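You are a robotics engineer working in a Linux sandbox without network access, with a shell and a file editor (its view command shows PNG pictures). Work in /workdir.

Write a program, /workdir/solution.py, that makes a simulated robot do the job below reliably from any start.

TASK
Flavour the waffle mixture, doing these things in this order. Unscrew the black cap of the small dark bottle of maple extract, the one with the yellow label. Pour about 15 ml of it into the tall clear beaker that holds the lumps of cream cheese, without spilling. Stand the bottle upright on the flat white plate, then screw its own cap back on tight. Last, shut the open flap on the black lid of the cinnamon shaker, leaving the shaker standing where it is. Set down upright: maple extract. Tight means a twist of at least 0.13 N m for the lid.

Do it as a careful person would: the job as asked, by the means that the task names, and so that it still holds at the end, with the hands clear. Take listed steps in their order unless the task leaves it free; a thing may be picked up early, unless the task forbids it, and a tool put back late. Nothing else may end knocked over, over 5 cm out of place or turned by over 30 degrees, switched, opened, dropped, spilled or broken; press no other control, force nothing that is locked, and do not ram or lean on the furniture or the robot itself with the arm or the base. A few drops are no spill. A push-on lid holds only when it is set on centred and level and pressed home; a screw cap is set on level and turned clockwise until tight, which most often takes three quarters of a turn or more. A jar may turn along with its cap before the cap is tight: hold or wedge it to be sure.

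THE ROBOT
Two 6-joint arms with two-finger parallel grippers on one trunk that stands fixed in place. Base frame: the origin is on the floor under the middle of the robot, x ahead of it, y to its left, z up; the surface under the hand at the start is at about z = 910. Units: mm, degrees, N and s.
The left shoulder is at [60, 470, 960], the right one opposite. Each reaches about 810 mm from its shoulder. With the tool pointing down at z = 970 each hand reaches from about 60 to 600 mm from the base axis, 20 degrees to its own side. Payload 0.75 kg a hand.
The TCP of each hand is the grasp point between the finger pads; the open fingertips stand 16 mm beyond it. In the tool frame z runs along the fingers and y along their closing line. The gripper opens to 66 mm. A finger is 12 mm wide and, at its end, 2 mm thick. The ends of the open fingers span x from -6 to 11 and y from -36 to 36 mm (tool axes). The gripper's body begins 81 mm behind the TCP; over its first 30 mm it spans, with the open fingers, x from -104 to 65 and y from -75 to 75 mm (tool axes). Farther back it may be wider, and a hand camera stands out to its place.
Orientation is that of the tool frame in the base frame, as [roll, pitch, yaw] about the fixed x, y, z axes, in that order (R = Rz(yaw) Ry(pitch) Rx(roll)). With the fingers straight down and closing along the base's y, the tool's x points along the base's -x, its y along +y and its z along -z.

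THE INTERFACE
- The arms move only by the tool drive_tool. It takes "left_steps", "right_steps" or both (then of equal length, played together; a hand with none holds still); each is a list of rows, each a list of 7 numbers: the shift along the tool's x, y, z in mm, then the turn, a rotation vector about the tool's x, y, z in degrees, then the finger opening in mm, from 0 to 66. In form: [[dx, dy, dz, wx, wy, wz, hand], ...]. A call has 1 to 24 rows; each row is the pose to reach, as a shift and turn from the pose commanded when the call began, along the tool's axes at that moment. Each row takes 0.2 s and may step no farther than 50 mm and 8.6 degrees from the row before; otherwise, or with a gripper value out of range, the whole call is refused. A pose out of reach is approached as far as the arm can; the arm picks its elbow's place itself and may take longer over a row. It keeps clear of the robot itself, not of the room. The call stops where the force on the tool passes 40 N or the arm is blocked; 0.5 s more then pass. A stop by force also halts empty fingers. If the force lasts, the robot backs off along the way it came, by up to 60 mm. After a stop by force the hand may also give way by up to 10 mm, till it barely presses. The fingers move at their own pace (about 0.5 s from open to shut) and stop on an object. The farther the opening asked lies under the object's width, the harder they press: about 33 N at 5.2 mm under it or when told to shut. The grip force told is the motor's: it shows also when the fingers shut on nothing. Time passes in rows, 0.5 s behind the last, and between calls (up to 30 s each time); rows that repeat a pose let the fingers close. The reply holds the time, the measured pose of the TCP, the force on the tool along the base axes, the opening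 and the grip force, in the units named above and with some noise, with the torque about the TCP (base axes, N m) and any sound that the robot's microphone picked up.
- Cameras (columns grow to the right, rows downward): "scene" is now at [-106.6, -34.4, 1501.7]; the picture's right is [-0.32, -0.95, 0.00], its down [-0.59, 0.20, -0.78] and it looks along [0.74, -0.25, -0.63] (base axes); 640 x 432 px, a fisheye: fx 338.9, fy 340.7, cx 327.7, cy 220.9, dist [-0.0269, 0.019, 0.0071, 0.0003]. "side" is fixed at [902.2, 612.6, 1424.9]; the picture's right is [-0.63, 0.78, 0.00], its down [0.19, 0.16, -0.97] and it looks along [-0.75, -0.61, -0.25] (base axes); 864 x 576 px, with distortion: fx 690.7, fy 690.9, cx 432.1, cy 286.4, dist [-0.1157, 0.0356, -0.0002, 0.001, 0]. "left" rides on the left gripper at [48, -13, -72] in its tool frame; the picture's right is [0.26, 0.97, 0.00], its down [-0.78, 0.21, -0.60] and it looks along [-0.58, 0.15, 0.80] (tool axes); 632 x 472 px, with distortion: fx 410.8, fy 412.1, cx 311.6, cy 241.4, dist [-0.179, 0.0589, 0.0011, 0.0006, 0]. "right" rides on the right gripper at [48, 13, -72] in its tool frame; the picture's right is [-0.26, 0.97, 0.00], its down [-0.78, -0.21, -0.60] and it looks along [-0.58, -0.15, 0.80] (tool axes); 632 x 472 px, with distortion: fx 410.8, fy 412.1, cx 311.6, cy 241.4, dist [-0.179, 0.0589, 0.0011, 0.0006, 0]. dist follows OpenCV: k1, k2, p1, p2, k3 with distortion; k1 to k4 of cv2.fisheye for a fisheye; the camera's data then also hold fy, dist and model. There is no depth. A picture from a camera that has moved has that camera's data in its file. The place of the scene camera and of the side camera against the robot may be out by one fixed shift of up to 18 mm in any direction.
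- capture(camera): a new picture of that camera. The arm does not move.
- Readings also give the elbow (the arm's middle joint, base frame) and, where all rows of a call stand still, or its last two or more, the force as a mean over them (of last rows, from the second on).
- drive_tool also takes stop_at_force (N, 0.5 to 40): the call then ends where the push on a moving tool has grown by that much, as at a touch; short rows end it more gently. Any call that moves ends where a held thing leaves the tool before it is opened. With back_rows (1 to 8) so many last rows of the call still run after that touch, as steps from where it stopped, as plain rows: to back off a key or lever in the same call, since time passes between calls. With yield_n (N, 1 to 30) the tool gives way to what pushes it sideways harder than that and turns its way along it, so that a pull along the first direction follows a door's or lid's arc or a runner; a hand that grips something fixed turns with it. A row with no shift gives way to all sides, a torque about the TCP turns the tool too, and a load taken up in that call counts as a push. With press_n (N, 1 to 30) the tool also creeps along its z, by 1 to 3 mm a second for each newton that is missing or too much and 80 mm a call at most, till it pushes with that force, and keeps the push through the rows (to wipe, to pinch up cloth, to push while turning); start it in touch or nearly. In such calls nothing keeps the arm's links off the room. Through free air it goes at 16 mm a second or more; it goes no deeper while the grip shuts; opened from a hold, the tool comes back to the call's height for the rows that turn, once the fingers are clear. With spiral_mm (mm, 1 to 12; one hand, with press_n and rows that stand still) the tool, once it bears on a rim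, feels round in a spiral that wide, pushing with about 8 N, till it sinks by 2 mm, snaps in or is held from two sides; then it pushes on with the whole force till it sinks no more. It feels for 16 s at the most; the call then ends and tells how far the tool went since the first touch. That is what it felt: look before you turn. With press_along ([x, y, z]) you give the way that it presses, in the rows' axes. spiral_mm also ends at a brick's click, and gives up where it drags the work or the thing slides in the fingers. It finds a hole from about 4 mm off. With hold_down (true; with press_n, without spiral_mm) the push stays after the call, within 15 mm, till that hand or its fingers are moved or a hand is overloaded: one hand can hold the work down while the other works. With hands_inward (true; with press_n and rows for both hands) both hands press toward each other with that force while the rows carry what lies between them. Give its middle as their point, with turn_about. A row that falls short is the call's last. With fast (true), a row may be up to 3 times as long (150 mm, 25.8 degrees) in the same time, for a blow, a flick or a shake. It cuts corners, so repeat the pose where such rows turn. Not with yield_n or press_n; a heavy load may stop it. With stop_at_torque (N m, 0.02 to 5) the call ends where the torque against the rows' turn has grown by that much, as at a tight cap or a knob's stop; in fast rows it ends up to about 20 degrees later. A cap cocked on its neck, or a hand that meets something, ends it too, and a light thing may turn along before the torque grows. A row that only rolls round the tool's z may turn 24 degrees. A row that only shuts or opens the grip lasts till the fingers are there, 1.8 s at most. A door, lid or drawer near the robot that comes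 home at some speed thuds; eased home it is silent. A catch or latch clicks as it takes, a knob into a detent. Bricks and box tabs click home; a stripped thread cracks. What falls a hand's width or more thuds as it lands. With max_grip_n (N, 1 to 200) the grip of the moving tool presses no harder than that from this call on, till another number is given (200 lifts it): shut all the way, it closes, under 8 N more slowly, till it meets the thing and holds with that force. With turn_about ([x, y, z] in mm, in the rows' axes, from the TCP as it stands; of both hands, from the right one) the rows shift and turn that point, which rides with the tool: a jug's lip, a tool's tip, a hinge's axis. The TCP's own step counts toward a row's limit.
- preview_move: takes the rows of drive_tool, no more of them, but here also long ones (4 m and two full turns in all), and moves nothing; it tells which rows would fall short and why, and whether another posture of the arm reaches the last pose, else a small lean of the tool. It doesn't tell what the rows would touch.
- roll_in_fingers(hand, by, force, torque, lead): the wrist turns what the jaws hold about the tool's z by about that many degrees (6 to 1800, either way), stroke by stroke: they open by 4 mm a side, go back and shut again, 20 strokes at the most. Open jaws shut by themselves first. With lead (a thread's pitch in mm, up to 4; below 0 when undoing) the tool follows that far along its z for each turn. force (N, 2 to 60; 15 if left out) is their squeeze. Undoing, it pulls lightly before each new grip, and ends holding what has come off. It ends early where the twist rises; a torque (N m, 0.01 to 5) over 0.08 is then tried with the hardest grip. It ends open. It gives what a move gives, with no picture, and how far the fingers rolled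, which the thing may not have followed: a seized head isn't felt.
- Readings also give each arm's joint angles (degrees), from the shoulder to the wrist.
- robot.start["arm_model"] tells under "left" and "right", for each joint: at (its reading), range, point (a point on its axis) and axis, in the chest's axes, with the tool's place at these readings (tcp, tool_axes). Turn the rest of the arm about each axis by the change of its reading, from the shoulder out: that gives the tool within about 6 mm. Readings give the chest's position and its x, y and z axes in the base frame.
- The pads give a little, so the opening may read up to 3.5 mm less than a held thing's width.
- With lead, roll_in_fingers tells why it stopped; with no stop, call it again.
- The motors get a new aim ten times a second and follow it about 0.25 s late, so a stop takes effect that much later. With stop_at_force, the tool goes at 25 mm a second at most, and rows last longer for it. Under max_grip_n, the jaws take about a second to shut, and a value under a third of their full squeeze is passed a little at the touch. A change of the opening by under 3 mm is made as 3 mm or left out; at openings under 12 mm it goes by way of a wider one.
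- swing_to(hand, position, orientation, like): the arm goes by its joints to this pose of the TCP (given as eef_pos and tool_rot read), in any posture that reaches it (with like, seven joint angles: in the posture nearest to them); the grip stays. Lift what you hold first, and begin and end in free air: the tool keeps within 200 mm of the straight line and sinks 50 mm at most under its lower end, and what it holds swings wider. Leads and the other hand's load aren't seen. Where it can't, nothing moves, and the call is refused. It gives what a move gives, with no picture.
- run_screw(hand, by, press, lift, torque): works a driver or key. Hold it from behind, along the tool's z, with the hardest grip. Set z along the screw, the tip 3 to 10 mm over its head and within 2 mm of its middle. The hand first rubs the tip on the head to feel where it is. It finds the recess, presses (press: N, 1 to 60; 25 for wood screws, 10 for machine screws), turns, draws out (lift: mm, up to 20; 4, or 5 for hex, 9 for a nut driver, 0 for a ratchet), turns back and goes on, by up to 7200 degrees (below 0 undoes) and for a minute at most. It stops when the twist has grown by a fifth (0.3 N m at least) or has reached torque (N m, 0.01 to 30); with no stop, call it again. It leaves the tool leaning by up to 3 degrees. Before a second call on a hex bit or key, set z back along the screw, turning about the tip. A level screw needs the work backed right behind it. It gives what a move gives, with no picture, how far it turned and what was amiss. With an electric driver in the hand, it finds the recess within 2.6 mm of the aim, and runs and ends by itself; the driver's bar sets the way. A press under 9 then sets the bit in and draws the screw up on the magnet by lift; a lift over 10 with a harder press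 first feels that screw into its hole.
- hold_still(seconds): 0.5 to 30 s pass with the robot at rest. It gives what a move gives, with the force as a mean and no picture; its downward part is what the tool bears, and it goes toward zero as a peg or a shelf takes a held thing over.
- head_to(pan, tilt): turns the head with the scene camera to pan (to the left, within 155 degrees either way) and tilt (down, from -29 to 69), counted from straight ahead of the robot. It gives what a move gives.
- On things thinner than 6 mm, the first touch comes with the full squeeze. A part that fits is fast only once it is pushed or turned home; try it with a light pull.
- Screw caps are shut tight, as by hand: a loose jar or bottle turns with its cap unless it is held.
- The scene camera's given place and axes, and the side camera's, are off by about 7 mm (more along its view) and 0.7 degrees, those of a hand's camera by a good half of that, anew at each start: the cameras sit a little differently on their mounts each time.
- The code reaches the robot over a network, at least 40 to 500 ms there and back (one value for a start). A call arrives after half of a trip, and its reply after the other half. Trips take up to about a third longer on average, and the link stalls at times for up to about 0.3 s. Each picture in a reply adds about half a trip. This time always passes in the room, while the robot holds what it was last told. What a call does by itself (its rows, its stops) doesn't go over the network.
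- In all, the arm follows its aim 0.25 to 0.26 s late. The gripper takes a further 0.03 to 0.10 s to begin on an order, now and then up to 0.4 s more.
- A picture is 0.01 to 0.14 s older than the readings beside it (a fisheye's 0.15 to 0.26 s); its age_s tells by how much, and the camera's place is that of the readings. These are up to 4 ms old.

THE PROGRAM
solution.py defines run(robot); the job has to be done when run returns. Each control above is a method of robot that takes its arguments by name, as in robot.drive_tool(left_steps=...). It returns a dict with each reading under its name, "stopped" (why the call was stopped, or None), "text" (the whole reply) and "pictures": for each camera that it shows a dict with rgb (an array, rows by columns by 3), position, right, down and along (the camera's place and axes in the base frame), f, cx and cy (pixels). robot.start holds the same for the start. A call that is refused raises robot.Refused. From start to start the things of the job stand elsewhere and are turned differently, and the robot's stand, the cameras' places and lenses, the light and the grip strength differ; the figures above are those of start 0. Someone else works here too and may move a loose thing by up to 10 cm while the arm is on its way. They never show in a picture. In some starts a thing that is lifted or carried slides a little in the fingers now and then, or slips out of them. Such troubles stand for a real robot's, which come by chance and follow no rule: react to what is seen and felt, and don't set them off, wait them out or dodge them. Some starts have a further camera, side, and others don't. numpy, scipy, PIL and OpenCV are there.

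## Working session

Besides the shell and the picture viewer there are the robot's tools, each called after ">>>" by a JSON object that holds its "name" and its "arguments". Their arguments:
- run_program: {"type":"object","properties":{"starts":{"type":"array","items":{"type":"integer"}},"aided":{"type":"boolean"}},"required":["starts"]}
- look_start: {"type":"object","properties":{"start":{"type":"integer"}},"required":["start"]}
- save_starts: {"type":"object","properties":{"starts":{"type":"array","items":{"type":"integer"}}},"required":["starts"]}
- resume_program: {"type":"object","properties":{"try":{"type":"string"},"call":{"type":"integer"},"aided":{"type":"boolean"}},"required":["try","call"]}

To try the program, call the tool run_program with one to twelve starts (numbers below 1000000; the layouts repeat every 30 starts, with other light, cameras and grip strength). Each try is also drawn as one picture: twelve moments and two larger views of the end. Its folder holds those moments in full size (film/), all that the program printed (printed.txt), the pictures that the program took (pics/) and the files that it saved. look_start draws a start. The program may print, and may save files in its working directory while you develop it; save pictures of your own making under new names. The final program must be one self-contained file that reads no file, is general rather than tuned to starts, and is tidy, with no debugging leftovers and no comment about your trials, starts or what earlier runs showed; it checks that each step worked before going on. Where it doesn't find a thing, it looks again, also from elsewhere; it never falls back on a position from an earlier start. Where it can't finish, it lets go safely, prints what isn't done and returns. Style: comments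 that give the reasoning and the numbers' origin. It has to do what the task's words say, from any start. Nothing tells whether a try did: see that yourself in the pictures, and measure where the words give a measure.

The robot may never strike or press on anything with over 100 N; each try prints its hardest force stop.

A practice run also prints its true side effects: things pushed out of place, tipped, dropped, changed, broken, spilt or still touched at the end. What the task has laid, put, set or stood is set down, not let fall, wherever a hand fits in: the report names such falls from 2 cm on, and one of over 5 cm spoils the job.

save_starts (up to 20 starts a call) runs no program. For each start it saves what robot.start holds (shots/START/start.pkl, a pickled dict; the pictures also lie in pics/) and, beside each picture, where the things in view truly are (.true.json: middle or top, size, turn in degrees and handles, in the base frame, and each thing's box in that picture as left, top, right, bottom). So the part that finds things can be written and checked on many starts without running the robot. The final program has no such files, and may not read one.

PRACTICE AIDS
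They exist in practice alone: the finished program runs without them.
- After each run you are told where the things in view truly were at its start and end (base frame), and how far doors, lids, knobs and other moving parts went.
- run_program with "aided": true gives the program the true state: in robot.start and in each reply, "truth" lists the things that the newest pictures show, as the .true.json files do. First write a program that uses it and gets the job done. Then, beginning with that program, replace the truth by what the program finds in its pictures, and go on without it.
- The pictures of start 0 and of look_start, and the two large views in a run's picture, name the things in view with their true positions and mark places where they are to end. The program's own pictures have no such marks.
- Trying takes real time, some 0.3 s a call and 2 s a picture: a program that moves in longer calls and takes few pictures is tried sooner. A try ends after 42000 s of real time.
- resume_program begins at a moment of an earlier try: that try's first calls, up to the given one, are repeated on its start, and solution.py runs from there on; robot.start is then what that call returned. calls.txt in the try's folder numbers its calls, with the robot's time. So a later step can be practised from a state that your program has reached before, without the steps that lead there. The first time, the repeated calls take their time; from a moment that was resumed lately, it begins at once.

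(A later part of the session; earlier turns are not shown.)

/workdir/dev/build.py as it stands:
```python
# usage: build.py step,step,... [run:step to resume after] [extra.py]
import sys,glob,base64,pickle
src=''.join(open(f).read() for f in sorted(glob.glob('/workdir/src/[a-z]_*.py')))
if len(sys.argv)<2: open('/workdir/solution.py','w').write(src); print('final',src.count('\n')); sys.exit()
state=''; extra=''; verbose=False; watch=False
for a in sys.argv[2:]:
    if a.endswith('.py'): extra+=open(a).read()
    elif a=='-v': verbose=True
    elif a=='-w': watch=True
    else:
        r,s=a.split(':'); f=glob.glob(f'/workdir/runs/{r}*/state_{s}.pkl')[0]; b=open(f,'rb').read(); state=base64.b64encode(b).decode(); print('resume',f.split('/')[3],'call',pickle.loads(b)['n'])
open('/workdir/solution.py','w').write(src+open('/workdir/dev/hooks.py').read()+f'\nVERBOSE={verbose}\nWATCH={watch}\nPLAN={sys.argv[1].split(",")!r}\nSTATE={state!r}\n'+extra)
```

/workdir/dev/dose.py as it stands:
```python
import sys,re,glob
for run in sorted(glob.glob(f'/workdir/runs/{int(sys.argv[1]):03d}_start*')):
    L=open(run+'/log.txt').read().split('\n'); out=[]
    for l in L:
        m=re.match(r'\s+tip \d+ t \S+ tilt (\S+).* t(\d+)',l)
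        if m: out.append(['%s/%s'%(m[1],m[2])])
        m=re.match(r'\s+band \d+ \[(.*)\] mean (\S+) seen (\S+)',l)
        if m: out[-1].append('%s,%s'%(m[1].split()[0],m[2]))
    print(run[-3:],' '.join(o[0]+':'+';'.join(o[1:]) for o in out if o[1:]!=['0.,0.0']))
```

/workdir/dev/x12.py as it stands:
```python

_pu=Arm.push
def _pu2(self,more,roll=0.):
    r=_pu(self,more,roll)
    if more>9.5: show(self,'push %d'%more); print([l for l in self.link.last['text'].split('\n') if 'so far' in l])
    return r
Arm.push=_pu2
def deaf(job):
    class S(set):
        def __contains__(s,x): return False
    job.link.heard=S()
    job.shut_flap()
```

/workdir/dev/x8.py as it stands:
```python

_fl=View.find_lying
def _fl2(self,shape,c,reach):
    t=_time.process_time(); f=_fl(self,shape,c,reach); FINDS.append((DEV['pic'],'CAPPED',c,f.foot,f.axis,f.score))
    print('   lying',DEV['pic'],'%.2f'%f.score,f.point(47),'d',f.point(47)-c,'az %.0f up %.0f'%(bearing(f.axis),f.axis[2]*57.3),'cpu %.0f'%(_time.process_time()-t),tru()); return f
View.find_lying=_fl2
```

```bash
cd /workdir; cat src/e_pour.py; cat dev/x4.py dev/x5.py
```

```text
    # ---- pouring

    def pour_pose(self, rim, height):
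        """The left hand beside a rim, where rolling it tips the bottle's mouth over the opening."""
        left = self.left
        azimuth = left.azimuth(rim + POUR_SIDE * heading(left.azimuth(rim) + 90))
        beside = rim + POUR_SIDE * heading(azimuth + 90) - 6 * heading(azimuth)
        for pitch in (30, 25, 20):  # steeper keeps the gripper's body higher; flatter reaches farther
            joints = left.posture(beside + UP * HOVER + 30 * heading(azimuth), aim(azimuth, pitch), WRIST_DOWN)
            if joints is not None and joints[2] > 45:
                break
        return beside + UP * height, aim(azimuth, pitch)

    def line_up(self):
        """Bring the bottle over the rim. Each arm is up to 20 mm wrong about its own place, so the
        right hand's camera measures from bottle to beaker in one picture. Gives that camera's close
        view of the beaker's floor with the beaker, or None if the beaker is not where it was."""
        left, right = self.left, self.right
        self.survey("beaker")
        left.go(left.tcp + 110 * UP, left.axes, within=10, speed=100)
        foot = self.place("beaker")
        tcp, axes = self.pour_pose(foot + UP * BEAKER_HEIGHT, HOVER)
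        self.travel(left, tcp, axes, WRIST_DOWN, speed=120)
        axes = axes @ matrix(UP * READY_ROLL)
        left.go(tcp, axes, within=10)
        self.survey()
        if norm(self.place("beaker") - foot) > 20:
            return None
        azimuth = right.azimuth(foot)
        # The camera sits to one side, so this much aside it has the beaker between the fingers.
        aside = 1.6 * right.eye[1] * heading(azimuth + 90)
        self.travel(right, at_height(foot - 200 * heading(azimuth) + aside, 1075), aim(azimuth, 48), self.home[right])
        for reach in (50, 15, 15, 15, 15, 15, 15):
            view, believed = right.look(), left.in_room(self.held)
            beaker = view.find(BEAKER, foot, reach, lean=2, rise=20)
            bottle = view.find(UNCAPPED, believed.foot, 50, believed.axis, lean=5, rise=35)
            if beaker.score < 0.4 or bottle.score < 0.35:
                return None
            foot = beaker.foot
            miss = self.pour_pose(beaker.point(BEAKER_HEIGHT), POUR_HEIGHT)[0] - bottle.point(BODY_GRIP)
            if norm(flat(miss)) < 6 and abs(miss[2]) < 4:
                break
            left.go(left.tcp + (flat(miss) if norm(flat(miss)) > 15 else miss), axes, within=2.5, speed=60)
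        else:
            return None
        right.go(at_height(foot - 155 * heading(azimuth) + aside, COUNTER + 65), aim(azimuth, 52), within=8)
        self.link.call("hold_still", seconds=1)  # later pictures are compared with this one
        view = right.look()
        beaker = view.find(BEAKER, foot, 15, lean=2, rise=15)
        return (view, beaker) if beaker.score > 0.4 and norm(flat(beaker.foot - foot)) < 12 else None

    def tilt(self):
        return math.degrees(math.acos(self.left.in_room(self.held).axis[2]))

    def tip(self, degrees):
        if not self.left.drive(self.left.order + self.left.rolled(degrees), turn=20, rest=2):
            raise Trouble("the left hand was stopped while it poured")

    def dose(self, view, beaker):
        """Tip the bottle bit by bit while the extract gathers under the cheese. How full the bottle
        is only decides when it begins to run; from then on a degree of tilt gives 2.1 ml. 15 ml stand
        4 mm deep, too little to read against the cheese; but the pool closes over the floor at 11 ml."""
        wall = np.array([ring(34, height, range(-65, 66)) for height in np.arange(10, 34, 0.25)])
        wall = beaker.foot + wall @ view.frame(beaker.foot, beaker.axis)
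        empty = view.at(view.light, wall)
        in_sight = np.isfinite(empty).all(0)
        if in_sight.mean() < 0.5:
            raise Trouble("cannot see the beaker's floor")

        def covered():
            """The share that has turned dark of the 6 mm of floor that show before the cheese."""
            now = self.right.look()
            dark = 0.25 * (now.at(now.light, wall) < 0.55 * empty).sum(0)[in_sight]
            return np.minimum(dark / 6, 1).mean()

        self.tip(20)
        while (pool := covered()) < 0.05:
            if self.tilt() > 110:
                raise Trouble("nothing has reached the beaker")
            self.tip(3)
        utmost = self.tilt() + 7.5  # 16 ml past the first drops are enough, whatever is seen
        while pool < POOL_CLOSED and self.tilt() < utmost - 1:
            self.tip(2 if pool < 0.3 else 1.2)
            pool = covered()
        self.tip(np.clip(utmost - self.tilt(), 0, 2.2))  # the last 4 ml
        return covered

    def back_to_station(self):
        """There the left hand hides nothing from the scene camera."""
        left = self.left
        self.go_home(self.right)
        tcp, axes = left.forward(self.station[left])[:2]
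        if norm(tcp - left.tcp) > 20:
            self.travel(left, tcp + 110 * UP, axes, WRIST_UP, speed=120)
            left.go(tcp, axes, speed=80)
        left.check_hold(2 * BOTTLE_RADIUS)

    def pour(self):
        left = self.left
        for _ in range(4):
            if sight := self.line_up():
                break
            left.go(at_height(left.tcp, COUNTER + BEAKER_HEIGHT + HOVER), left.axes, within=10, speed=60)
            self.back_to_station()
        else:
            raise Trouble("cannot line the bottle up with the beaker")
        ready = left.order
        try:
            covered = self.dose(*sight)
            self.link.call("hold_still", seconds=0.5)
        finally:
            left.drive(ready)
            left.go(left.tcp + UP * (HOVER - POUR_HEIGHT), left.axes @ matrix(UP * -READY_ROLL), within=10, speed=60)
        if covered() < POOL_CLOSED:
            raise Trouble("too little has reached the beaker")
def finish(job):
    job.withdraw(45); job.see_bottle(CAPPED,Found(job.stood,UP,1.0),True); job.go_home(job.right,capped_at(job.stood))
def fetch_cap(job): job.pick_cap(); job.set_cap_on()
def capshot(job):
    a=job.right; v=a.look(); b=a.in_room(job.hanging); f=a.in_hand(v.find(CAP,b.foot-4*UP,5,lean=3,rise=10)); print('cap in hand',f.foot,f.axis*57.3,'believed',job.hanging.foot,tru())
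def t(job): job.link.look('scene'); print(tru()); show(job.right)
def prep(job):
    job.link.call("head_to", pan=HEAD[0], tilt=HEAD[1]); job.link.call("hold_still", seconds=0.5); job.survey(*THINGS)
_ll=Job.look_at_lid
def _ll2(self):
    r=_ll(self); print('   lid',r[0],'forward %.0f size %.2f'%(bearing(r[1]),norm(r[1])),'pitch %.0f'%math.degrees(math.asin(-r[2][2,2])),[(k,t['centre']) for k,t in DEV['truth'].items() if 'flap' in k or 'shaker cap' in k]); return r
Job.look_at_lid=_ll2
def relook(job): job.look_at_lid()

_hc=Job.hang_cap
def _hc2(self,b): _hc(self,b); print('   hang_cap %.1f'%b)
Job.hang_cap=_hc2
_hb=Job.hand_back
def _hb2(self): _hb(self); print('   handed back',DEV['n'],DEV['t'],self.right.tcp,tru())
Job.hand_back=_hb2
_tip=Job.tip
def _tip2(self,d): t=_time.time(); _tip(self,d); print('   tip',DEV['n'],'t',DEV['t'],'tilt %.1f'%self.tilt(),'real %d'%(_time.time()-t),tru('maple extract bottle'))
Job.tip=_tip2
_at=View.at
def _at2(self,im,P):
    r=_at(self,im,P)
    if P.shape==(96,131,3):
        if 'empty' not in DEV or DEV['empty'][0] is not P: DEV['empty']=(P,r)
        else:
            e=DEV['empty'][1]; b=.25*(r<.55*e).sum(0)[np.isfinite(e).all(0)]; print('      band',DEV['n'],np.percentile(b,[10,25,50,75]),'mean %.1f'%b.mean(),'seen %.2f'%np.isfinite(e).all(0).mean())
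    return r
View.at=_at2

_sd=Job.set_down
def _sd2(self,*a):
    r=_sd(self,*a); print('   stood',r); return r
Job.set_down=_sd2
_co=Job.centre_on
def _co2(self,shape,b,grip,standing=False):
    n=DEV['n']; t=self.right.tcp; r=_co(self,shape,b,grip,standing); s=self.right.in_hand(r)
    print('   centred',SHAPES[id(shape)],'calls',DEV['n']-n,'moved',self.right.tcp-t,'miss',s.point(grip),'lean',s.axis[:2]*57.3,'sc %.2f'%r.score); return r
Job.centre_on=_co2
_fm=Job.find_mouth
def _fm2(self):
    s=self.stood; r=_fm(self); DEV['mouth']=r; print('   mouth moved',(self.stood-s)@self.down(s,UNWOUND)); return r
Job.find_mouth=_fm2
_cd=Job.cap_depth
def _cd2(self):
    r=_cd(self); print('   seen_depth %.1f'%r); return r
Job.cap_depth=_cd2
_sc=Job.set_cap_on
def _sc2(self):
    _sc(self); print('   seated depth %.1f'%(self.right.tcp[2]-self.stood[2]-79)); self.link.look('scene'); print('== set_cap_on',DEV['n'],tru()); print('   mouth err',((self.right.tcp-DEV['mouth'])@self.right.axes)[:2])
Job.set_cap_on=_sc2

def trace(job):
    c=Link.call
    def _t(self,name,**kw):
        r=c(self,name,**kw)
        if 'clock' in r: print('    ~',DEV['n'],'L',job.left.tcp,job.left.axes[:,0]*57.3,'R',job.right.tcp,job.right.gap,tru('maple extract bottle'))
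        return r
    Link.call=_t
    s=Arm.set_fingers
    def _s(self,o):
        if o==0: self.link.look('right'); self.link.look('left')
        s(self,o)
    Arm.set_fingers=_s

_lal=Job.look_at_load
def _lal2(self):
    r=_lal(self); print('   load slid %.1f'%r,self.hanging.foot,self.hanging.axis*57.3,tru('maple extract bottle')); return r
Job.look_at_load=_lal2
_cg=Job.choose_grasp
def _cg2(self,*a):
    t=_time.process_time(); r=_cg(self,*a); print('   way',r,'cpu %.1f'%(_time.process_time()-t),'bias',self.bias); return r
Job.choose_grasp=_cg2

def dump(job):
    left=job.left
    if left.tcp[0]>250:
        job.go_home(job.right)
        left.travel(left.needed(left.forward(job.station[left])[0]+UP*110,left.forward(job.station[left])[1],WRIST_UP),[CLUTTER,*job.tall_things()])
    else: left.go(left.tcp+110*UP,left.axes,within=10)
    o=left.order
    left.drive(left.order+left.rolled(160),turn=60); job.link.call('hold_still',seconds=6)
    left.drive(o,turn=60)
```

```bash
cd /workdir; python3 dev/build.py fetch_bottle,hand_to_left,unscrew,park_cap,pour,dump,stand_on_plate,cap_bottle,shut_flap dev/x4.py dev/x8.py dev/x12.py dev/x5.py; python3 -m py_compile solution.py && echo ok; cat src/h_run.py
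```

```text
ok

    # ---- giving up

    def let_go(self):
        """Set down on the bare spot whatever is held, and take both hands clear."""
        left, right = self.left, self.right
        if left.joints[4] < 0 and not left.load:
            self.release(left)
        for last_load in (False, True):
            if right.load and right.gap > CAP_WIDTH / 2:
                self.set_aside()
            self.start_over()
            if last_load or not left.load or left.gap < CAP_WIDTH / 2:
                break
            self.hand_back()
        self.go_home(left)


def run(robot):
    job = Job(robot)
    steps = [("unscrew the cap", job.open_bottle), ("pour 15 ml into the beaker", job.pour),
             ("stand the bottle on the plate", job.stand_on_plate), ("screw the cap on tight", job.cap_bottle),
             ("shut the shaker's flap", job.shut_flap)]
    for number, (name, step) in enumerate(steps):
        try:
            step()
        except (Trouble, robot.Refused) as trouble:
            print(f"Not done: {name}: {trouble}.")
            if step == job.pour:  # the bottle is best put away and shut all the same
                continue
            for name, _ in steps[number + 1:]:
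                print(f"Not done: {name}.")
            try:
                job.let_go()
            except (Trouble, robot.Refused) as trouble:
                print(f"The hands stay as they are, rather than drop anything: {trouble}.")
            return
```

>>> {"name": "run_program", "arguments": {"starts": [133,134,135,136,137,138,139,150,152,153,154,155], "aided": true}}

```text
start 133: the program ran to its end; ended at 440 s after 381 calls; force stops 0; side effects: spilled 29 ml or g; something was spilt; picture: runs/070_start133/film.png
truly, at the start (base frame, mm): maple extract bottle middle [299.0, -184.0, 955.0], turned 91.0 degrees; mixing beaker middle [370.0, -47.0, 1005.0], turned -70.0 degrees; side plate middle [347.0, -331.0, 920.0], turned 28.0 degrees; cinnamon shaker flap middle [379.0, 130.0, 1055.0], turned to 88.0 degrees (shut 0.0, open 110.0); tongs middle [514.0, -481.0, 925.0], turned -90.0 degrees; lid middle [299.0, -184.0, 995.0], turned 91.0 degrees; cereal bowl middle [564.0, 327.0, 962.0], turned -90.0 degrees; blender beater disc middle [575.0, -567.0, 940.0], turned to -0.0 degrees (shut 0.0, open 360.0); cinnamon shaker cap middle [380.0, 130.0, 1029.0], turned -90.0 degrees; stick blender middle [575.0, -391.0, 940.0], turned -90.0 degrees; blender button middle [575.0, -282.0, 969.0], slid to -0.0 (shut 0.0, open 3.0); cinnamon shaker middle [380.0, 130.0, 972.0], turned -90.0 degrees; left gadget drawer middle [447.0, -343.0, 758.0], slid to 0.0 (shut 0.0, open 360.0)
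truly, at the end (base frame, mm): maple extract bottle middle [347.0, -324.0, 962.0], turned -84.0 degrees; mixing beaker middle [370.0, -47.0, 1005.0], turned -70.0 degrees; side plate middle [347.0, -331.0, 920.0], turned 27.0 degrees; cinnamon shaker flap middle [366.0, 130.0, 1041.0], turned to -0.0 degrees (shut 0.0, open 110.0); lid middle [347.0, -324.0, 1002.0], turned -19.0 degrees; tongs middle [514.0, -481.0, 925.0], turned -90.0 degrees; cereal bowl middle [564.0, 327.0, 962.0], turned -90.0 degrees; blender beater disc middle [575.0, -567.0, 940.0], turned to -0.0 degrees (shut 0.0, open 360.0); cinnamon shaker cap middle [380.0, 130.0, 1029.0], turned -90.0 degrees; stick blender middle [575.0, -391.0, 940.0], turned -90.0 degrees; blender button middle [575.0, -282.0, 969.0], slid to -0.0 (shut 0.0, open 3.0); cinnamon shaker middle [380.0, 130.0, 972.0], turned -90.0 degrees
truly, parts that move: cinnamon shaker flap turns from 0 (shut) to 110 (open) degrees: 88 at the start, -0 to 88 on the way, -0 at the end; blender beater disc turns from 0 (shut) to 360 (open) degrees: -0 at the start, -0 to -0 on the way, -0 at the end; blender button slides from 0 (shut) to 3 (open) mm: -0 at the start, -0 to -0 on the way, -0 at the end; left gadget drawer slides from 0 (shut) to 360 (open) mm: 0 at the start, 0 to 0 on the way, 0 at the end; cutlery drawer slides from 0 (shut) to 360 (open) mm: 0 at the start, 0 to 0 on the way, 0 at the end; right gadget drawer slides from 0 (shut) to 360 (open) mm: 0 at the start, 0 to 0 on the way, 0 at the end

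start 134: the program ran to its end; ended at 521 s after 334 calls; force stops 1, the hardest at 40 N; side effects: spilled 29 ml or g; something was spilt; picture: runs/070_start134/film.png
truly, at the start (base frame, mm): maple extract bottle middle [419.0, -144.0, 955.0], turned -23.0 degrees; mixing beaker middle [382.0, 33.0, 1005.0], turned -138.0 degrees; side plate middle [400.0, -334.0, 920.0], turned -30.0 degrees; cinnamon shaker flap middle [429.0, 180.0, 1055.0], turned to 88.0 degrees (shut 0.0, open 110.0); cinnamon shaker cap middle [430.0, 180.0, 1029.0], turned -90.0 degrees; tongs middle [564.0, -431.0, 925.0], turned -90.0 degrees; cinnamon shaker middle [430.0, 180.0, 972.0], turned -90.0 degrees; lid middle [419.0, -144.0, 995.0], turned -23.0 degrees; cereal bowl middle [614.0, 377.0, 962.0], turned -90.0 degrees; stick blender middle [625.0, -341.0, 940.0], turned -90.0 degrees; blender button middle [625.0, -232.0, 969.0], slid to -0.0 (shut 0.0, open 3.0)
truly, at the end (base frame, mm): maple extract bottle middle [395.0, -329.0, 962.0], turned 30.0 degrees; mixing beaker middle [382.0, 33.0, 1005.0], turned -138.0 degrees; side plate middle [400.0, -334.0, 920.0], turned -30.0 degrees; cinnamon shaker flap middle [416.0, 180.0, 1041.0], turned to -0.0 degrees (shut 0.0, open 110.0); lid middle [395.0, -329.0, 1002.0], turned 97.0 degrees; cinnamon shaker cap middle [430.0, 180.0, 1029.0], turned -90.0 degrees; tongs middle [564.0, -431.0, 925.0], turned -90.0 degrees; cinnamon shaker middle [430.0, 180.0, 972.0], turned -90.0 degrees; cereal bowl middle [614.0, 377.0, 962.0], turned -90.0 degrees; stick blender middle [625.0, -341.0, 940.0], turned -90.0 degrees; blender button middle [625.0, -232.0, 969.0], slid to -0.0 (shut 0.0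, open 3.0)
truly, parts that move: cinnamon shaker flap turns from 0 (shut) to 110 (open) degrees: 88 at the start, -0 to 88 on the way, -0 at the end; blender button slides from 0 (shut) to 3 (open) mm: -0 at the start, -0 to -0 on the way, -0 at the end; left gadget drawer slides from 0 (shut) to 360 (open) mm: 0 at the start, 0 to 0 on the way, 0 at the end; right gadget drawer slides from 0 (shut) to 360 (open) mm: 0 at the start, 0 to 0 on the way, 0 at the end; cutlery drawer slides from 0 (shut) to 360 (open) mm: 0 at the start, 0 to 0 on the way, 0 at the end

start 135: the program ran to its end; ended at 469 s after 373 calls; force stops 2, the hardest at 40 N; side effects: spilled 31 ml or g; something was spilt; picture: runs/070_start135/film.png
truly, at the start (base frame, mm): maple extract bottle middle [540.0, -167.0, 955.0], turned 131.0 degrees; mixing beaker middle [403.0, -79.0, 1005.0], turned 164.0 degrees; side plate middle [460.0, -373.0, 920.0], turned -148.0 degrees; cinnamon shaker flap middle [479.0, 80.0, 1055.0], turned to 88.0 degrees (shut 0.0, open 110.0); tongs middle [614.0, -531.0, 925.0], turned -90.0 degrees; lid middle [540.0, -167.0, 995.0], turned 131.0 degrees; blender button middle [675.0, -332.0, 969.0], slid to -0.0 (shut 0.0, open 3.0); cinnamon shaker cap middle [480.0, 80.0, 1029.0], turned -90.0 degrees; stick blender middle [675.0, -441.0, 940.0], turned -90.0 degrees
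truly, at the end (base frame, mm): maple extract bottle middle [453.0, -355.0, 962.0], turned 40.0 degrees; mixing beaker middle [403.0, -79.0, 1005.0], turned 164.0 degrees; side plate middle [460.0, -373.0, 920.0], turned -148.0 degrees; cinnamon shaker flap middle [466.0, 80.0, 1041.0], turned to -0.0 degrees (shut 0.0, open 110.0); lid middle [453.0, -355.0, 1002.0], turned 101.0 degrees; tongs middle [614.0, -531.0, 925.0], turned -90.0 degrees; cinnamon shaker cap middle [480.0, 80.0, 1029.0], turned -90.0 degrees; blender button middle [675.0, -332.0, 969.0], slid to -0.0 (shut 0.0, open 3.0)
truly, parts that move: cinnamon shaker flap turns from 0 (shut) to 110 (open) degrees: 88 at the start, -0 to 88 on the way, -0 at the end; blender button slides from 0 (shut) to 3 (open) mm: -0 at the start, -0 to -0 on the way, -0 at the end; left gadget drawer slides from 0 (shut) to 360 (open) mm: 0 at the start, 0 to 0 on the way, 0 at the end; right gadget drawer slides from 0 (shut) to 360 (open) mm: 0 at the start, 0 to 0 on the way, 0 at the end; cutlery drawer slides from 0 (shut) to 360 (open) mm: 0 at the start, 0 to 0 on the way, 0 at the end

start 136: the program ran to its end; ended at 673 s after 459 calls; force stops 2, the hardest at 40 N; side effects: spilled 26 ml or g; something was spilt; picture: runs/070_start136/film.png
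truly, at the start (base frame, mm): maple extract bottle middle [457.0, -51.0, 955.0], turned -75.0 degrees; mixing beaker middle [410.0, 200.0, 1005.0], turned 118.0 degrees; side plate middle [402.0, -225.0, 920.0], turned 35.0 degrees; cinnamon shaker flap middle [429.0, 330.0, 1055.0], turned to 88.0 degrees (shut 0.0, open 110.0); cinnamon shaker cap middle [430.0, 330.0, 1029.0], turned -90.0 degrees; cinnamon shaker middle [430.0, 330.0, 972.0], turned -90.0 degrees; cream cheese slice middle [423.0, 207.0, 971.0]; cream cheese lump middle [412.0, 197.0, 939.0]; cereal bowl middle [614.0, 527.0, 962.0], turned -90.0 degrees; blender beater disc middle [625.0, -367.0, 940.0], turned to -0.0 degrees (shut 0.0, open 360.0); tongs middle [564.0, -281.0, 925.0], turned -90.0 degrees
truly, at the end (base frame, mm): maple extract bottle middle [405.0, -227.0, 962.0], turned -89.0 degrees; mixing beaker middle [410.0, 200.0, 1005.0], turned 118.0 degrees; side plate middle [402.0, -225.0, 920.0], turned 35.0 degrees; cinnamon shaker flap middle [416.0, 330.0, 1041.0], turned to -0.0 degrees (shut 0.0, open 110.0); cinnamon shaker cap middle [430.0, 330.0, 1029.0], turned -90.0 degrees; cinnamon shaker middle [430.0, 330.0, 972.0], turned -90.0 degrees; lid middle [405.0, -227.0, 1002.0], turned -25.0 degrees; cream cheese slice middle [423.0, 207.0, 971.0]; cream cheese lump middle [412.0, 197.0, 939.0]; cereal bowl middle [614.0, 527.0, 962.0], turned -90.0 degrees; blender beater disc middle [625.0, -367.0, 940.0], turned to -0.0 degrees (shut 0.0, open 360.0); tongs middle [564.0, -281.0, 925.0], turned -90.0 degrees
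truly, parts that move: cinnamon shaker flap turns from 0 (shut) to 110 (open) degrees: 88 at the start, -0 to 88.1 on the way, -0 at the end; blender beater disc turns from 0 (shut) to 360 (open) degrees: -0 at the start, -0 to -0 on the way, -0 at the end; blender button slides from 0 (shut) to 3 (open) mm: -0 at the start, -0 to -0 on the way, -0 at the end; left gadget drawer slides from 0 (shut) to 360 (open) mm: 0 at the start, 0 to 0 on the way, -0 at the end; right gadget drawer slides from 0 (shut) to 360 (open) mm: 0 at the start, 0 to 0 on the way, 0 at the end; cutlery drawer slides from 0 (shut) to 360 (open) mm: 0 at the start, 0 to 0 on the way, 0 at the end

start 137: the program ran to its end; ended at 507 s after 383 calls; force stops 0; side effects: spilled 32 ml or g; something was spilt; picture: runs/070_start137/film.png
truly, at the start (base frame, mm): maple extract bottle middle [313.0, -133.0, 955.0], turned 116.0 degrees; mixing beaker middle [428.0, -2.0, 1005.0], turned -163.0 degrees; side plate middle [434.0, -389.0, 920.0], turned -98.0 degrees; cinnamon shaker flap middle [429.0, 130.0, 1055.0], turned to 88.0 degrees (shut 0.0, open 110.0); tongs middle [564.0, -481.0, 925.0], turned -90.0 degrees; lid middle [313.0, -133.0, 995.0], turned 116.0 degrees; cinnamon shaker cap middle [430.0, 130.0, 1029.0], turned -90.0 degrees; cereal bowl middle [614.0, 327.0, 962.0], turned -90.0 degrees; blender beater disc middle [625.0, -567.0, 940.0], turned to -0.0 degrees (shut 0.0, open 360.0); cinnamon shaker middle [430.0, 130.0, 972.0], turned -90.0 degrees; stick blender middle [625.0, -391.0, 940.0], turned -90.0 degrees
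truly, at the end (base frame, mm): maple extract bottle middle [453.0, -411.0, 962.0], turned -154.0 degrees; mixing beaker middle [428.0, -2.0, 1005.0], turned -163.0 degrees; side plate middle [434.0, -389.0, 920.0], turned -98.0 degrees; cinnamon shaker flap middle [416.0, 130.0, 1041.0], turned to -0.0 degrees (shut 0.0, open 110.0); lid middle [453.0, -411.0, 1002.0], turned -91.0 degrees; tongs middle [564.0, -481.0, 925.0], turned -90.0 degrees; cinnamon shaker cap middle [430.0, 130.0, 1029.0], turned -90.0 degrees; cereal bowl middle [614.0, 327.0, 962.0], turned -90.0 degrees; blender beater disc middle [625.0, -567.0, 940.0], turned to -0.0 degrees (shut 0.0, open 360.0); cinnamon shaker middle [430.0, 130.0, 972.0], turned -90.0 degrees; stick blender middle [625.0, -391.0, 940.0], turned -90.0 degrees
truly, parts that move: cinnamon shaker flap turns from 0 (shut) to 110 (open) degrees: 88 at the start, -0 to 88 on the way, -0 at the end; blender beater disc turns from 0 (shut) to 360 (open) degrees: -0 at the start, -0 to -0 on the way, -0 at the end; left gadget drawer slides from 0 (shut) to 360 (open) mm: 0 at the start, 0 to 0 on the way, 0 at the end; cutlery drawer slides from 0 (shut) to 360 (open) mm: 0 at the start, 0 to 0 on the way, 0 at the end; right gadget drawer slides from 0 (shut) to 360 (open) mm: 0 at the start, 0 to 0 on the way, 0 at the end; blender button slides from 0 (shut) to 3 (open) mm: -0 at the start, -0 to -0 on the way, -0 at the end

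start 138: the program ran to its end; ended at 535 s after 359 calls; force stops 0; side effects: spilled 35 ml or g; something was spilt; picture: runs/070_start138/film.png
truly, at the start (base frame, mm): maple extract bottle middle [278.0, -71.0, 955.0], turned 92.0 degrees; mixing beaker middle [416.0, 4.0, 1005.0], turned -69.0 degrees; side plate middle [379.0, -323.0, 920.0], turned -84.0 degrees; cinnamon shaker flap middle [379.0, 180.0, 1055.0], turned to 88.0 degrees (shut 0.0, open 110.0); tongs middle [514.0, -431.0, 925.0], turned -90.0 degrees; cinnamon shaker cap middle [380.0, 180.0, 1029.0], turned -90.0 degrees; cereal bowl middle [564.0, 377.0, 962.0], turned -90.0 degrees; cinnamon shaker middle [380.0, 180.0, 972.0], turned -90.0 degrees; stick blender middle [575.0, -341.0, 940.0], turned -90.0 degrees; blender button middle [575.0, -232.0, 969.0], slid to -0.0 (shut 0.0, open 3.0); lid middle [278.0, -71.0, 995.0], turned 92.0 degrees
truly, at the end (base frame, mm): maple extract bottle middle [375.0, -323.0, 962.0], turned -148.0 degrees; mixing beaker middle [416.0, 4.0, 1005.0], turned -69.0 degrees; side plate middle [379.0, -323.0, 920.0], turned -84.0 degrees; cinnamon shaker flap middle [366.0, 180.0, 1041.0], turned to -0.0 degrees (shut 0.0, open 110.0); lid middle [375.0, -323.0, 1002.0], turned -74.0 degrees; tongs middle [514.0, -431.0, 925.0], turned -90.0 degrees; cinnamon shaker cap middle [380.0, 180.0, 1029.0], turned -90.0 degrees; cereal bowl middle [564.0, 377.0, 962.0], turned -90.0 degrees; cinnamon shaker middle [380.0, 180.0, 972.0], turned -90.0 degrees; stick blender middle [575.0, -341.0, 940.0], turned -90.0 degrees; blender button middle [575.0, -232.0, 969.0], slid to -0.0 (shut 0.0, open 3.0)
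truly, parts that move: cinnamon shaker flap turns from 0 (shut) to 110 (open) degrees: 88 at the start, -0 to 88 on the way, -0 at the end; blender button slides from 0 (shut) to 3 (open) mm: -0 at the start, -0 to -0 on the way, -0 at the end; left gadget drawer slides from 0 (shut) to 360 (open) mm: 0 at the start, 0 to 0 on the way, 0 at the end; cutlery drawer slides from 0 (shut) to 360 (open) mm: 0 at the start, 0 to 0 on the way, 0 at the end; right gadget drawer slides from 0 (shut) to 360 (open) mm: 0 at the start, 0 to 0 on the way, 0 at the end; blender beater disc turns from 0 (shut) to 360 (open) degrees: -0 at the start, -0 to -0 on the way, -0 at the end

start 139: the program ran to its end; ended at 547 s after 402 calls; force stops 1, the hardest at 40 N; side effects: spilled 27 ml or g; something was spilt; picture: runs/070_start139/film.png
truly, at the start (base frame, mm): maple extract bottle middle [420.0, 98.0, 955.0], turned -37.0 degrees; mixing beaker middle [544.0, 172.0, 1005.0], turned 51.0 degrees; side plate middle [485.0, -251.0, 920.0], turned -15.0 degrees; cinnamon shaker flap middle [529.0, 330.0, 1055.0], turned to 88.0 degrees (shut 0.0, open 110.0); cinnamon shaker cap middle [530.0, 330.0, 1029.0], turned -90.0 degrees; cinnamon shaker middle [530.0, 330.0, 972.0], turned -90.0 degrees; lid middle [420.0, 98.0, 995.0], turned -37.0 degrees; cream cheese slice middle [555.0, 163.0, 971.0]; cream cheese lump middle [542.0, 169.0, 939.0]
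truly, at the end (base frame, mm): maple extract bottle middle [494.0, -262.0, 962.0], turned -6.0 degrees; mixing beaker middle [544.0, 172.0, 1005.0], turned 51.0 degrees; side plate middle [485.0, -251.0, 920.0], turned -15.0 degrees; cinnamon shaker flap middle [516.0, 330.0, 1041.0], turned to -0.0 degrees (shut 0.0, open 110.0); cinnamon shaker cap middle [530.0, 330.0, 1029.0], turned -90.0 degrees; cinnamon shaker middle [530.0, 330.0, 972.0], turned -90.0 degrees; lid middle [494.0, -262.0, 1002.0], turned 57.0 degrees; cream cheese slice middle [555.0, 163.0, 971.0]; cream cheese lump middle [542.0, 169.0, 939.0]
truly, parts that move: cinnamon shaker flap turns from 0 (shut) to 110 (open) degrees: 88 at the start, -0 to 88 on the way, -0 at the end; blender button slides from 0 (shut) to 3 (open) mm: -0 at the start, -0 to -0 on the way, -0 at the end; left gadget drawer slides from 0 (shut) to 360 (open) mm: 0 at the start, 0 to 0 on the way, 0 at the end; cutlery drawer slides from 0 (shut) to 360 (open) mm: 0 at the start, 0 to 0 on the way, 0 at the end; right gadget drawer slides from 0 (shut) to 360 (open) mm: 0 at the start, 0 to 0 on the way, 0 at the end; blender beater disc turns from 0 (shut) to 360 (open) degrees: -0 at the start, -0 to -0 on the way, -0 at the end

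start 150: the program ran to its end; ended at 552 s after 467 calls; force stops 1, the hardest at 40 N; side effects: spilled 36 ml or g; something was spilt; picture: runs/070_start150/film.png
truly, at the start (base frame, mm): maple extract bottle middle [473.0, -79.0, 955.0], turned -17.0 degrees; mixing beaker middle [375.0, 64.0, 1005.0], turned -117.0 degrees; side plate middle [350.0, -232.0, 920.0], turned 100.0 degrees; cinnamon shaker flap middle [379.0, 180.0, 1055.0], turned to 88.0 degrees (shut 0.0, open 110.0); tongs middle [514.0, -431.0, 925.0], turned -90.0 degrees; cinnamon shaker cap middle [380.0, 180.0, 1029.0], turned -90.0 degrees; cereal bowl middle [564.0, 377.0, 962.0], turned -90.0 degrees; cinnamon shaker middle [380.0, 180.0, 972.0], turned -90.0 degrees; stick blender middle [575.0, -341.0, 940.0], turned -90.0 degrees; blender button middle [575.0, -232.0, 969.0], slid to -0.0 (shut 0.0, open 3.0); cream cheese slice middle [363.0, 70.0, 971.0]
truly, at the end (base frame, mm): maple extract bottle middle [346.0, -230.0, 962.0], turned 118.0 degrees; mixing beaker middle [375.0, 64.0, 1005.0], turned -117.0 degrees; side plate middle [350.0, -232.0, 920.0], turned 100.0 degrees; cinnamon shaker flap middle [366.0, 180.0, 1041.0], turned to -0.0 degrees (shut 0.0, open 110.0); lid middle [346.0, -230.0, 1002.0], turned 177.0 degrees; tongs middle [514.0, -431.0, 925.0], turned -90.0 degrees; cinnamon shaker cap middle [380.0, 180.0, 1029.0], turned -90.0 degrees; cereal bowl middle [564.0, 377.0, 962.0], turned -90.0 degrees; cinnamon shaker middle [380.0, 180.0, 972.0], turned -90.0 degrees; stick blender middle [575.0, -341.0, 940.0], turned -90.0 degrees; blender button middle [575.0, -232.0, 969.0], slid to -0.0 (shut 0.0, open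 3.0); cream cheese slice middle [363.0, 70.0, 971.0]; paper towel middle [640.0, -638.0, 911.0], its own corners [[503.0, -568.0, 911.0], [508.0, -718.0, 911.0], [777.0, -708.0, 911.0], [772.0, -558.0, 911.0]], 100% lying open
truly, parts that move: cinnamon shaker flap turns from 0 (shut) to 110 (open) degrees: 88 at the start, -0 to 88 on the way, -0 at the end; blender button slides from 0 (shut) to 3 (open) mm: -0 at the start, -0 to -0 on the way, -0 at the end; left gadget drawer slides from 0 (shut) to 360 (open) mm: 0 at the start, 0 to 0 on the way, 0 at the end; right gadget drawer slides from 0 (shut) to 360 (open) mm: 0 at the start, 0 to 0 on the way, 0 at the end; cutlery drawer slides from 0 (shut) to 360 (open) mm: 0 at the start, 0 to 0 on the way, 0 at the end

start 152: the program ran to its end; ended at 516 s after 356 calls; force stops 1, the hardest at 40 N; side effects: spilled 26 ml or g; something was spilt; picture: runs/070_start152/film.png
truly, at the start (base frame, mm): maple extract bottle middle [265.0, -144.0, 955.0], turned -91.0 degrees; mixing beaker middle [316.0, 0.0, 1005.0], turned 110.0 degrees; side plate middle [335.0, -310.0, 920.0], turned -104.0 degrees; cinnamon shaker flap middle [379.0, 180.0, 1055.0], turned to 88.0 degrees (shut 0.0, open 110.0); tongs middle [514.0, -431.0, 925.0], turned -90.0 degrees; cinnamon shaker cap middle [380.0, 180.0, 1029.0], turned -90.0 degrees; cereal bowl middle [564.0, 377.0, 962.0], turned -90.0 degrees; cinnamon shaker middle [380.0, 180.0, 972.0], turned -90.0 degrees; lid middle [265.0, -144.0, 995.0], turned -91.0 degrees; stick blender middle [575.0, -341.0, 940.0], turned -90.0 degrees; blender button middle [575.0, -232.0, 969.0], slid to -0.0 (shut 0.0, open 3.0)
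truly, at the end (base frame, mm): maple extract bottle middle [342.0, -310.0, 962.0], turned 38.0 degrees; mixing beaker middle [316.0, 0.0, 1005.0], turned 110.0 degrees; side plate middle [335.0, -310.0, 920.0], turned -104.0 degrees; cinnamon shaker flap middle [366.0, 180.0, 1041.0], turned to -0.0 degrees (shut 0.0, open 110.0); lid middle [342.0, -310.0, 1002.0], turned 95.0 degrees; cinnamon shaker cap middle [380.0, 180.0, 1029.0], turned -90.0 degrees; tongs middle [514.0, -431.0, 925.0], turned -90.0 degrees; cereal bowl middle [564.0, 377.0, 962.0], turned -90.0 degrees; cinnamon shaker middle [380.0, 180.0, 972.0], turned -90.0 degrees; stick blender middle [575.0, -341.0, 940.0], turned -90.0 degrees; blender button middle [575.0, -232.0, 969.0], slid to -0.0 (shut 0.0, open 3.0)
truly, parts that move: cinnamon shaker flap turns from 0 (shut) to 110 (open) degrees: 88 at the start, -0 to 88 on the way, -0 at the end; blender button slides from 0 (shut) to 3 (open) mm: -0 at the start, -0 to -0 on the way, -0 at the end; left gadget drawer slides from 0 (shut) to 360 (open) mm: 0 at the start, 0 to 0 on the way, 0 at the end; cutlery drawer slides from 0 (shut) to 360 (open) mm: 0 at the start, 0 to 0 on the way, 0 at the end; right gadget drawer slides from 0 (shut) to 360 (open) mm: 0 at the start, 0 to 0 on the way, 0 at the end; blender beater disc turns from 0 (shut) to 360 (open) degrees: -0 at the start, -0 to -0 on the way, -0 at the end

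start 153: the program ran to its end; ended at 525 s after 350 calls; force stops 0; side effects: spilled 32 ml or g; something was spilt; picture: runs/070_start153/film.png
truly, at the start (base frame, mm): maple extract bottle middle [457.0, 2.0, 955.0], turned 72.0 degrees; mixing beaker middle [496.0, 120.0, 1005.0], turned 5.0 degrees; side plate middle [385.0, -221.0, 920.0], turned 52.0 degrees; cinnamon shaker flap middle [429.0, 230.0, 1055.0], turned to 88.0 degrees (shut 0.0, open 110.0); cinnamon shaker cap middle [430.0, 230.0, 1029.0], turned -90.0 degrees; cinnamon shaker middle [430.0, 230.0, 972.0], turned -90.0 degrees; tongs middle [564.0, -381.0, 925.0], turned -90.0 degrees; cereal bowl middle [614.0, 427.0, 962.0], turned -90.0 degrees
truly, at the end (base frame, mm): maple extract bottle middle [390.0, -219.0, 962.0], turned -132.0 degrees; mixing beaker middle [496.0, 120.0, 1005.0], turned 5.0 degrees; side plate middle [385.0, -221.0, 920.0], turned 51.0 degrees; cinnamon shaker flap middle [416.0, 230.0, 1041.0], turned to -0.0 degrees (shut 0.0, open 110.0); cinnamon shaker cap middle [430.0, 230.0, 1029.0], turned -90.0 degrees; lid middle [390.0, -219.0, 1002.0], turned -62.0 degrees; cinnamon shaker middle [430.0, 230.0, 972.0], turned -90.0 degrees; cereal bowl middle [614.0, 427.0, 962.0], turned -90.0 degrees; tongs middle [564.0, -381.0, 925.0], turned -90.0 degrees
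truly, parts that move: cinnamon shaker flap turns from 0 (shut) to 110 (open) degrees: 88 at the start, -0 to 88 on the way, -0 at the end; blender button slides from 0 (shut) to 3 (open) mm: -0 at the start, -0 to -0 on the way, -0 at the end; left gadget drawer slides from 0 (shut) to 360 (open) mm: 0 at the start, 0 to 0 on the way, 0 at the end; cutlery drawer slides from 0 (shut) to 360 (open) mm: 0 at the start, 0 to 0 on the way, 0 at the end; right gadget drawer slides from 0 (shut) to 360 (open) mm: 0 at the start, 0 to 0 on the way, 0 at the end

start 154: the program ran to its end; ended at 394 s after 303 calls; force stops 0; side effects: spilled 28 ml or g; something was spilt; picture: runs/070_start154/film.png
truly, at the start (base frame, mm): maple extract bottle middle [296.0, -269.0, 955.0], turned 83.0 degrees; mixing beaker middle [340.0, -63.0, 1005.0], turned -180.0 degrees; side plate middle [345.0, -424.0, 920.0], turned -66.0 degrees; cinnamon shaker flap middle [379.0, 130.0, 1055.0], turned to 88.0 degrees (shut 0.0, open 110.0); lid middle [296.0, -269.0, 995.0], turned 83.0 degrees; tongs middle [514.0, -481.0, 925.0], turned -90.0 degrees; cereal bowl middle [564.0, 327.0, 962.0], turned -90.0 degrees; blender beater disc middle [575.0, -567.0, 940.0], turned to -0.0 degrees (shut 0.0, open 360.0); cinnamon shaker cap middle [380.0, 130.0, 1029.0], turned -90.0 degrees; stick blender middle [575.0, -391.0, 940.0], turned -90.0 degrees; blender button middle [575.0, -282.0, 969.0], slid to -0.0 (shut 0.0, open 3.0); cinnamon shaker middle [380.0, 130.0, 972.0], turned -90.0 degrees; left gadget drawer middle [447.0, -343.0, 758.0], slid to 0.0 (shut 0.0, open 360.0)
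truly, at the end (base frame, mm): maple extract bottle middle [348.0, -422.0, 962.0], turned -146.0 degrees; mixing beaker middle [340.0, -63.0, 1005.0], turned -180.0 degrees; side plate middle [345.0, -424.0, 920.0], turned -67.0 degrees; cinnamon shaker flap middle [366.0, 130.0, 1041.0], turned to -0.0 degrees (shut 0.0, open 110.0); lid middle [348.0, -422.0, 1002.0], turned -85.0 degrees; tongs middle [514.0, -481.0, 925.0], turned -90.0 degrees; cereal bowl middle [564.0, 327.0, 962.0], turned -90.0 degrees; blender beater disc middle [575.0, -567.0, 940.0], turned to -0.0 degrees (shut 0.0, open 360.0); cinnamon shaker cap middle [380.0, 130.0, 1029.0], turned -90.0 degrees; stick blender middle [575.0, -391.0, 940.0], turned -90.0 degrees; blender button middle [575.0, -282.0, 969.0], slid to -0.0 (shut 0.0, open 3.0); cinnamon shaker middle [380.0, 130.0, 972.0], turned -90.0 degrees; left gadget drawer middle [447.0, -343.0, 758.0], slid to 0.0 (shut 0.0, open 360.0)
truly, parts that move: cinnamon shaker flap turns from 0 (shut) to 110 (open) degrees: 88 at the start, -0 to 88 on the way, -0 at the end; blender beater disc turns from 0 (shut) to 360 (open) degrees: -0 at the start, -0 to -0 on the way, -0 at the end; blender button slides from 0 (shut) to 3 (open) mm: -0 at the start, -0 to -0 on the way, -0 at the end; left gadget drawer slides from 0 (shut) to 360 (open) mm: 0 at the start, 0 to 0 on the way, 0 at the end; cutlery drawer slides from 0 (shut) to 360 (open) mm: 0 at the start, 0 to 0 on the way, 0 at the end; right gadget drawer slides from 0 (shut) to 360 (open) mm: 0 at the start, 0 to 0 on the way, 0 at the end

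start 155: the program ran to its end; ended at 428 s after 305 calls; force stops 0; side effects: spilled 35 ml or g; something was spilt; picture: runs/070_start155/film.png
truly, at the start (base frame, mm): maple extract bottle middle [349.0, -127.0, 955.0], turned -50.0 degrees; mixing beaker middle [424.0, 46.0, 1005.0], turned -7.0 degrees; side plate middle [327.0, -289.0, 920.0], turned -146.0 degrees; cinnamon shaker flap middle [379.0, 180.0, 1055.0], turned to 88.0 degrees (shut 0.0, open 110.0); tongs middle [514.0, -431.0, 925.0], turned -90.0 degrees; cinnamon shaker cap middle [380.0, 180.0, 1029.0], turned -90.0 degrees; cereal bowl middle [564.0, 377.0, 962.0], turned -90.0 degrees; cinnamon shaker middle [380.0, 180.0, 972.0], turned -90.0 degrees; lid middle [349.0, -127.0, 995.0], turned -50.0 degrees; stick blender middle [575.0, -341.0, 940.0], turned -90.0 degrees; blender button middle [575.0, -232.0, 969.0], slid to -0.0 (shut 0.0, open 3.0)
truly, at the end (base frame, mm): maple extract bottle middle [312.0, -274.0, 962.0], turned 58.0 degrees; mixing beaker middle [424.0, 46.0, 1005.0], turned -7.0 degrees; side plate middle [327.0, -289.0, 920.0], turned -147.0 degrees; cinnamon shaker flap middle [366.0, 180.0, 1041.0], turned to -0.0 degrees (shut 0.0, open 110.0); lid middle [312.0, -274.0, 1002.0], turned 120.0 degrees; tongs middle [514.0, -431.0, 925.0], turned -90.0 degrees; cinnamon shaker cap middle [380.0, 180.0, 1029.0], turned -90.0 degrees; cereal bowl middle [564.0, 377.0, 962.0], turned -90.0 degrees; cinnamon shaker middle [380.0, 180.0, 972.0], turned -90.0 degrees; stick blender middle [575.0, -341.0, 940.0], turned -90.0 degrees; blender button middle [575.0, -232.0, 969.0], slid to -0.0 (shut 0.0, open 3.0)
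truly, parts that move: cinnamon shaker flap turns from 0 (shut) to 110 (open) degrees: 88 at the start, -0 to 88 on the way, -0 at the end; blender button slides from 0 (shut) to 3 (open) mm: -0 at the start, -0 to -0 on the way, -0 at the end; left gadget drawer slides from 0 (shut) to 360 (open) mm: 0 at the start, 0 to 0 on the way, 0 at the end; cutlery drawer slides from 0 (shut) to 360 (open) mm: 0 at the start, 0 to 0 on the way, 0 at the end; right gadget drawer slides from 0 (shut) to 360 (open) mm: 0 at the start, 0 to 0 on the way, 0 at the end
```

```bash
cd /workdir; python3 dev/dose.py 70 | cut -c1-260; grep -l "Not done\|Trouble" runs/070*/printed.txt runs/070*/log.txt
```

```text
133 77.6/81:0.,1.2 79.0/82:0.,0.5 80.7/84:0.,2.8 82.0/85:0.,5.5 82.8/86:5.5,7.1 84.6/88:7.2,8.4
134 80.6/80:0.,0.5 82.5/82:0.,1.6 84.4/84:0.,1.5 86.0/86:3.8,6.5 87.8/87:2.8,7.0
135 83.1/79:0.,0.4 84.9/81:0.,2.4 86.0/82:0.,1.4 87.5/84:0.,2.5 88.9/85:0.,5.2 89.8/86:7.,8.2 90.6/87:7.2,8.1
136 77.9/83:0.,0.8 79.4/84:0.,0.5 81.4/86:0.,3.8 82.2/87:0.,5.1 84.4/89:6.8,7.6
137 80.2/82:0.,2.1 81.2/83:0.,3.3 82.1/84:1.2,5.1 84.1/86:6.8,8.3
138 73.2/75:0.,0.1 75.5/77:0.,0.2 78.2/80:0.,0.6 79.7/81:0.5,3.6 81.0/83:0.,5.9 83.0/85:6.,7.8
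139 80.6/79:0.,0.3 83.0/82:0.,1.7 84.7/83:0.,2.4 85.8/85:0.,3.5 86.9/86:1.8,4.0 87.9/87:3.5,5.8 89.6/88:5.,7.0
150 78.1/76:0.,0.4 79.9/78:0.,1.2 81.6/80:0.,1.0 83.3/82:0.,1.2 84.9/83:0.,4.4 85.7/84:3.5,7.5
152 83.2/80:0.,0.1 85.9/82:0.,1.1 87.8/84:0.,1.7 89.2/86:0.,4.5 90.7/87:1.8,5.7 92.4/89:5.,7.4
153 80.1/81:0.,0.6 82.0/83:0.,1.0 83.7/84:2.5,4.7 85.5/86:6.2,7.5
154 80.7/82:0.,1.3 82.3/84:0.,2.5 83.3/85:0.,3.5 84.4/86:0.,5.9 86.4/88:6.2,7.6
155 72.8/74:0.,0.1 77.8/79:0.,1.6 79.8/81:0.,1.9 80.6/82:0.,4.2 81.6/83:3.,5.5 83.5/84:4.5,6.8
```

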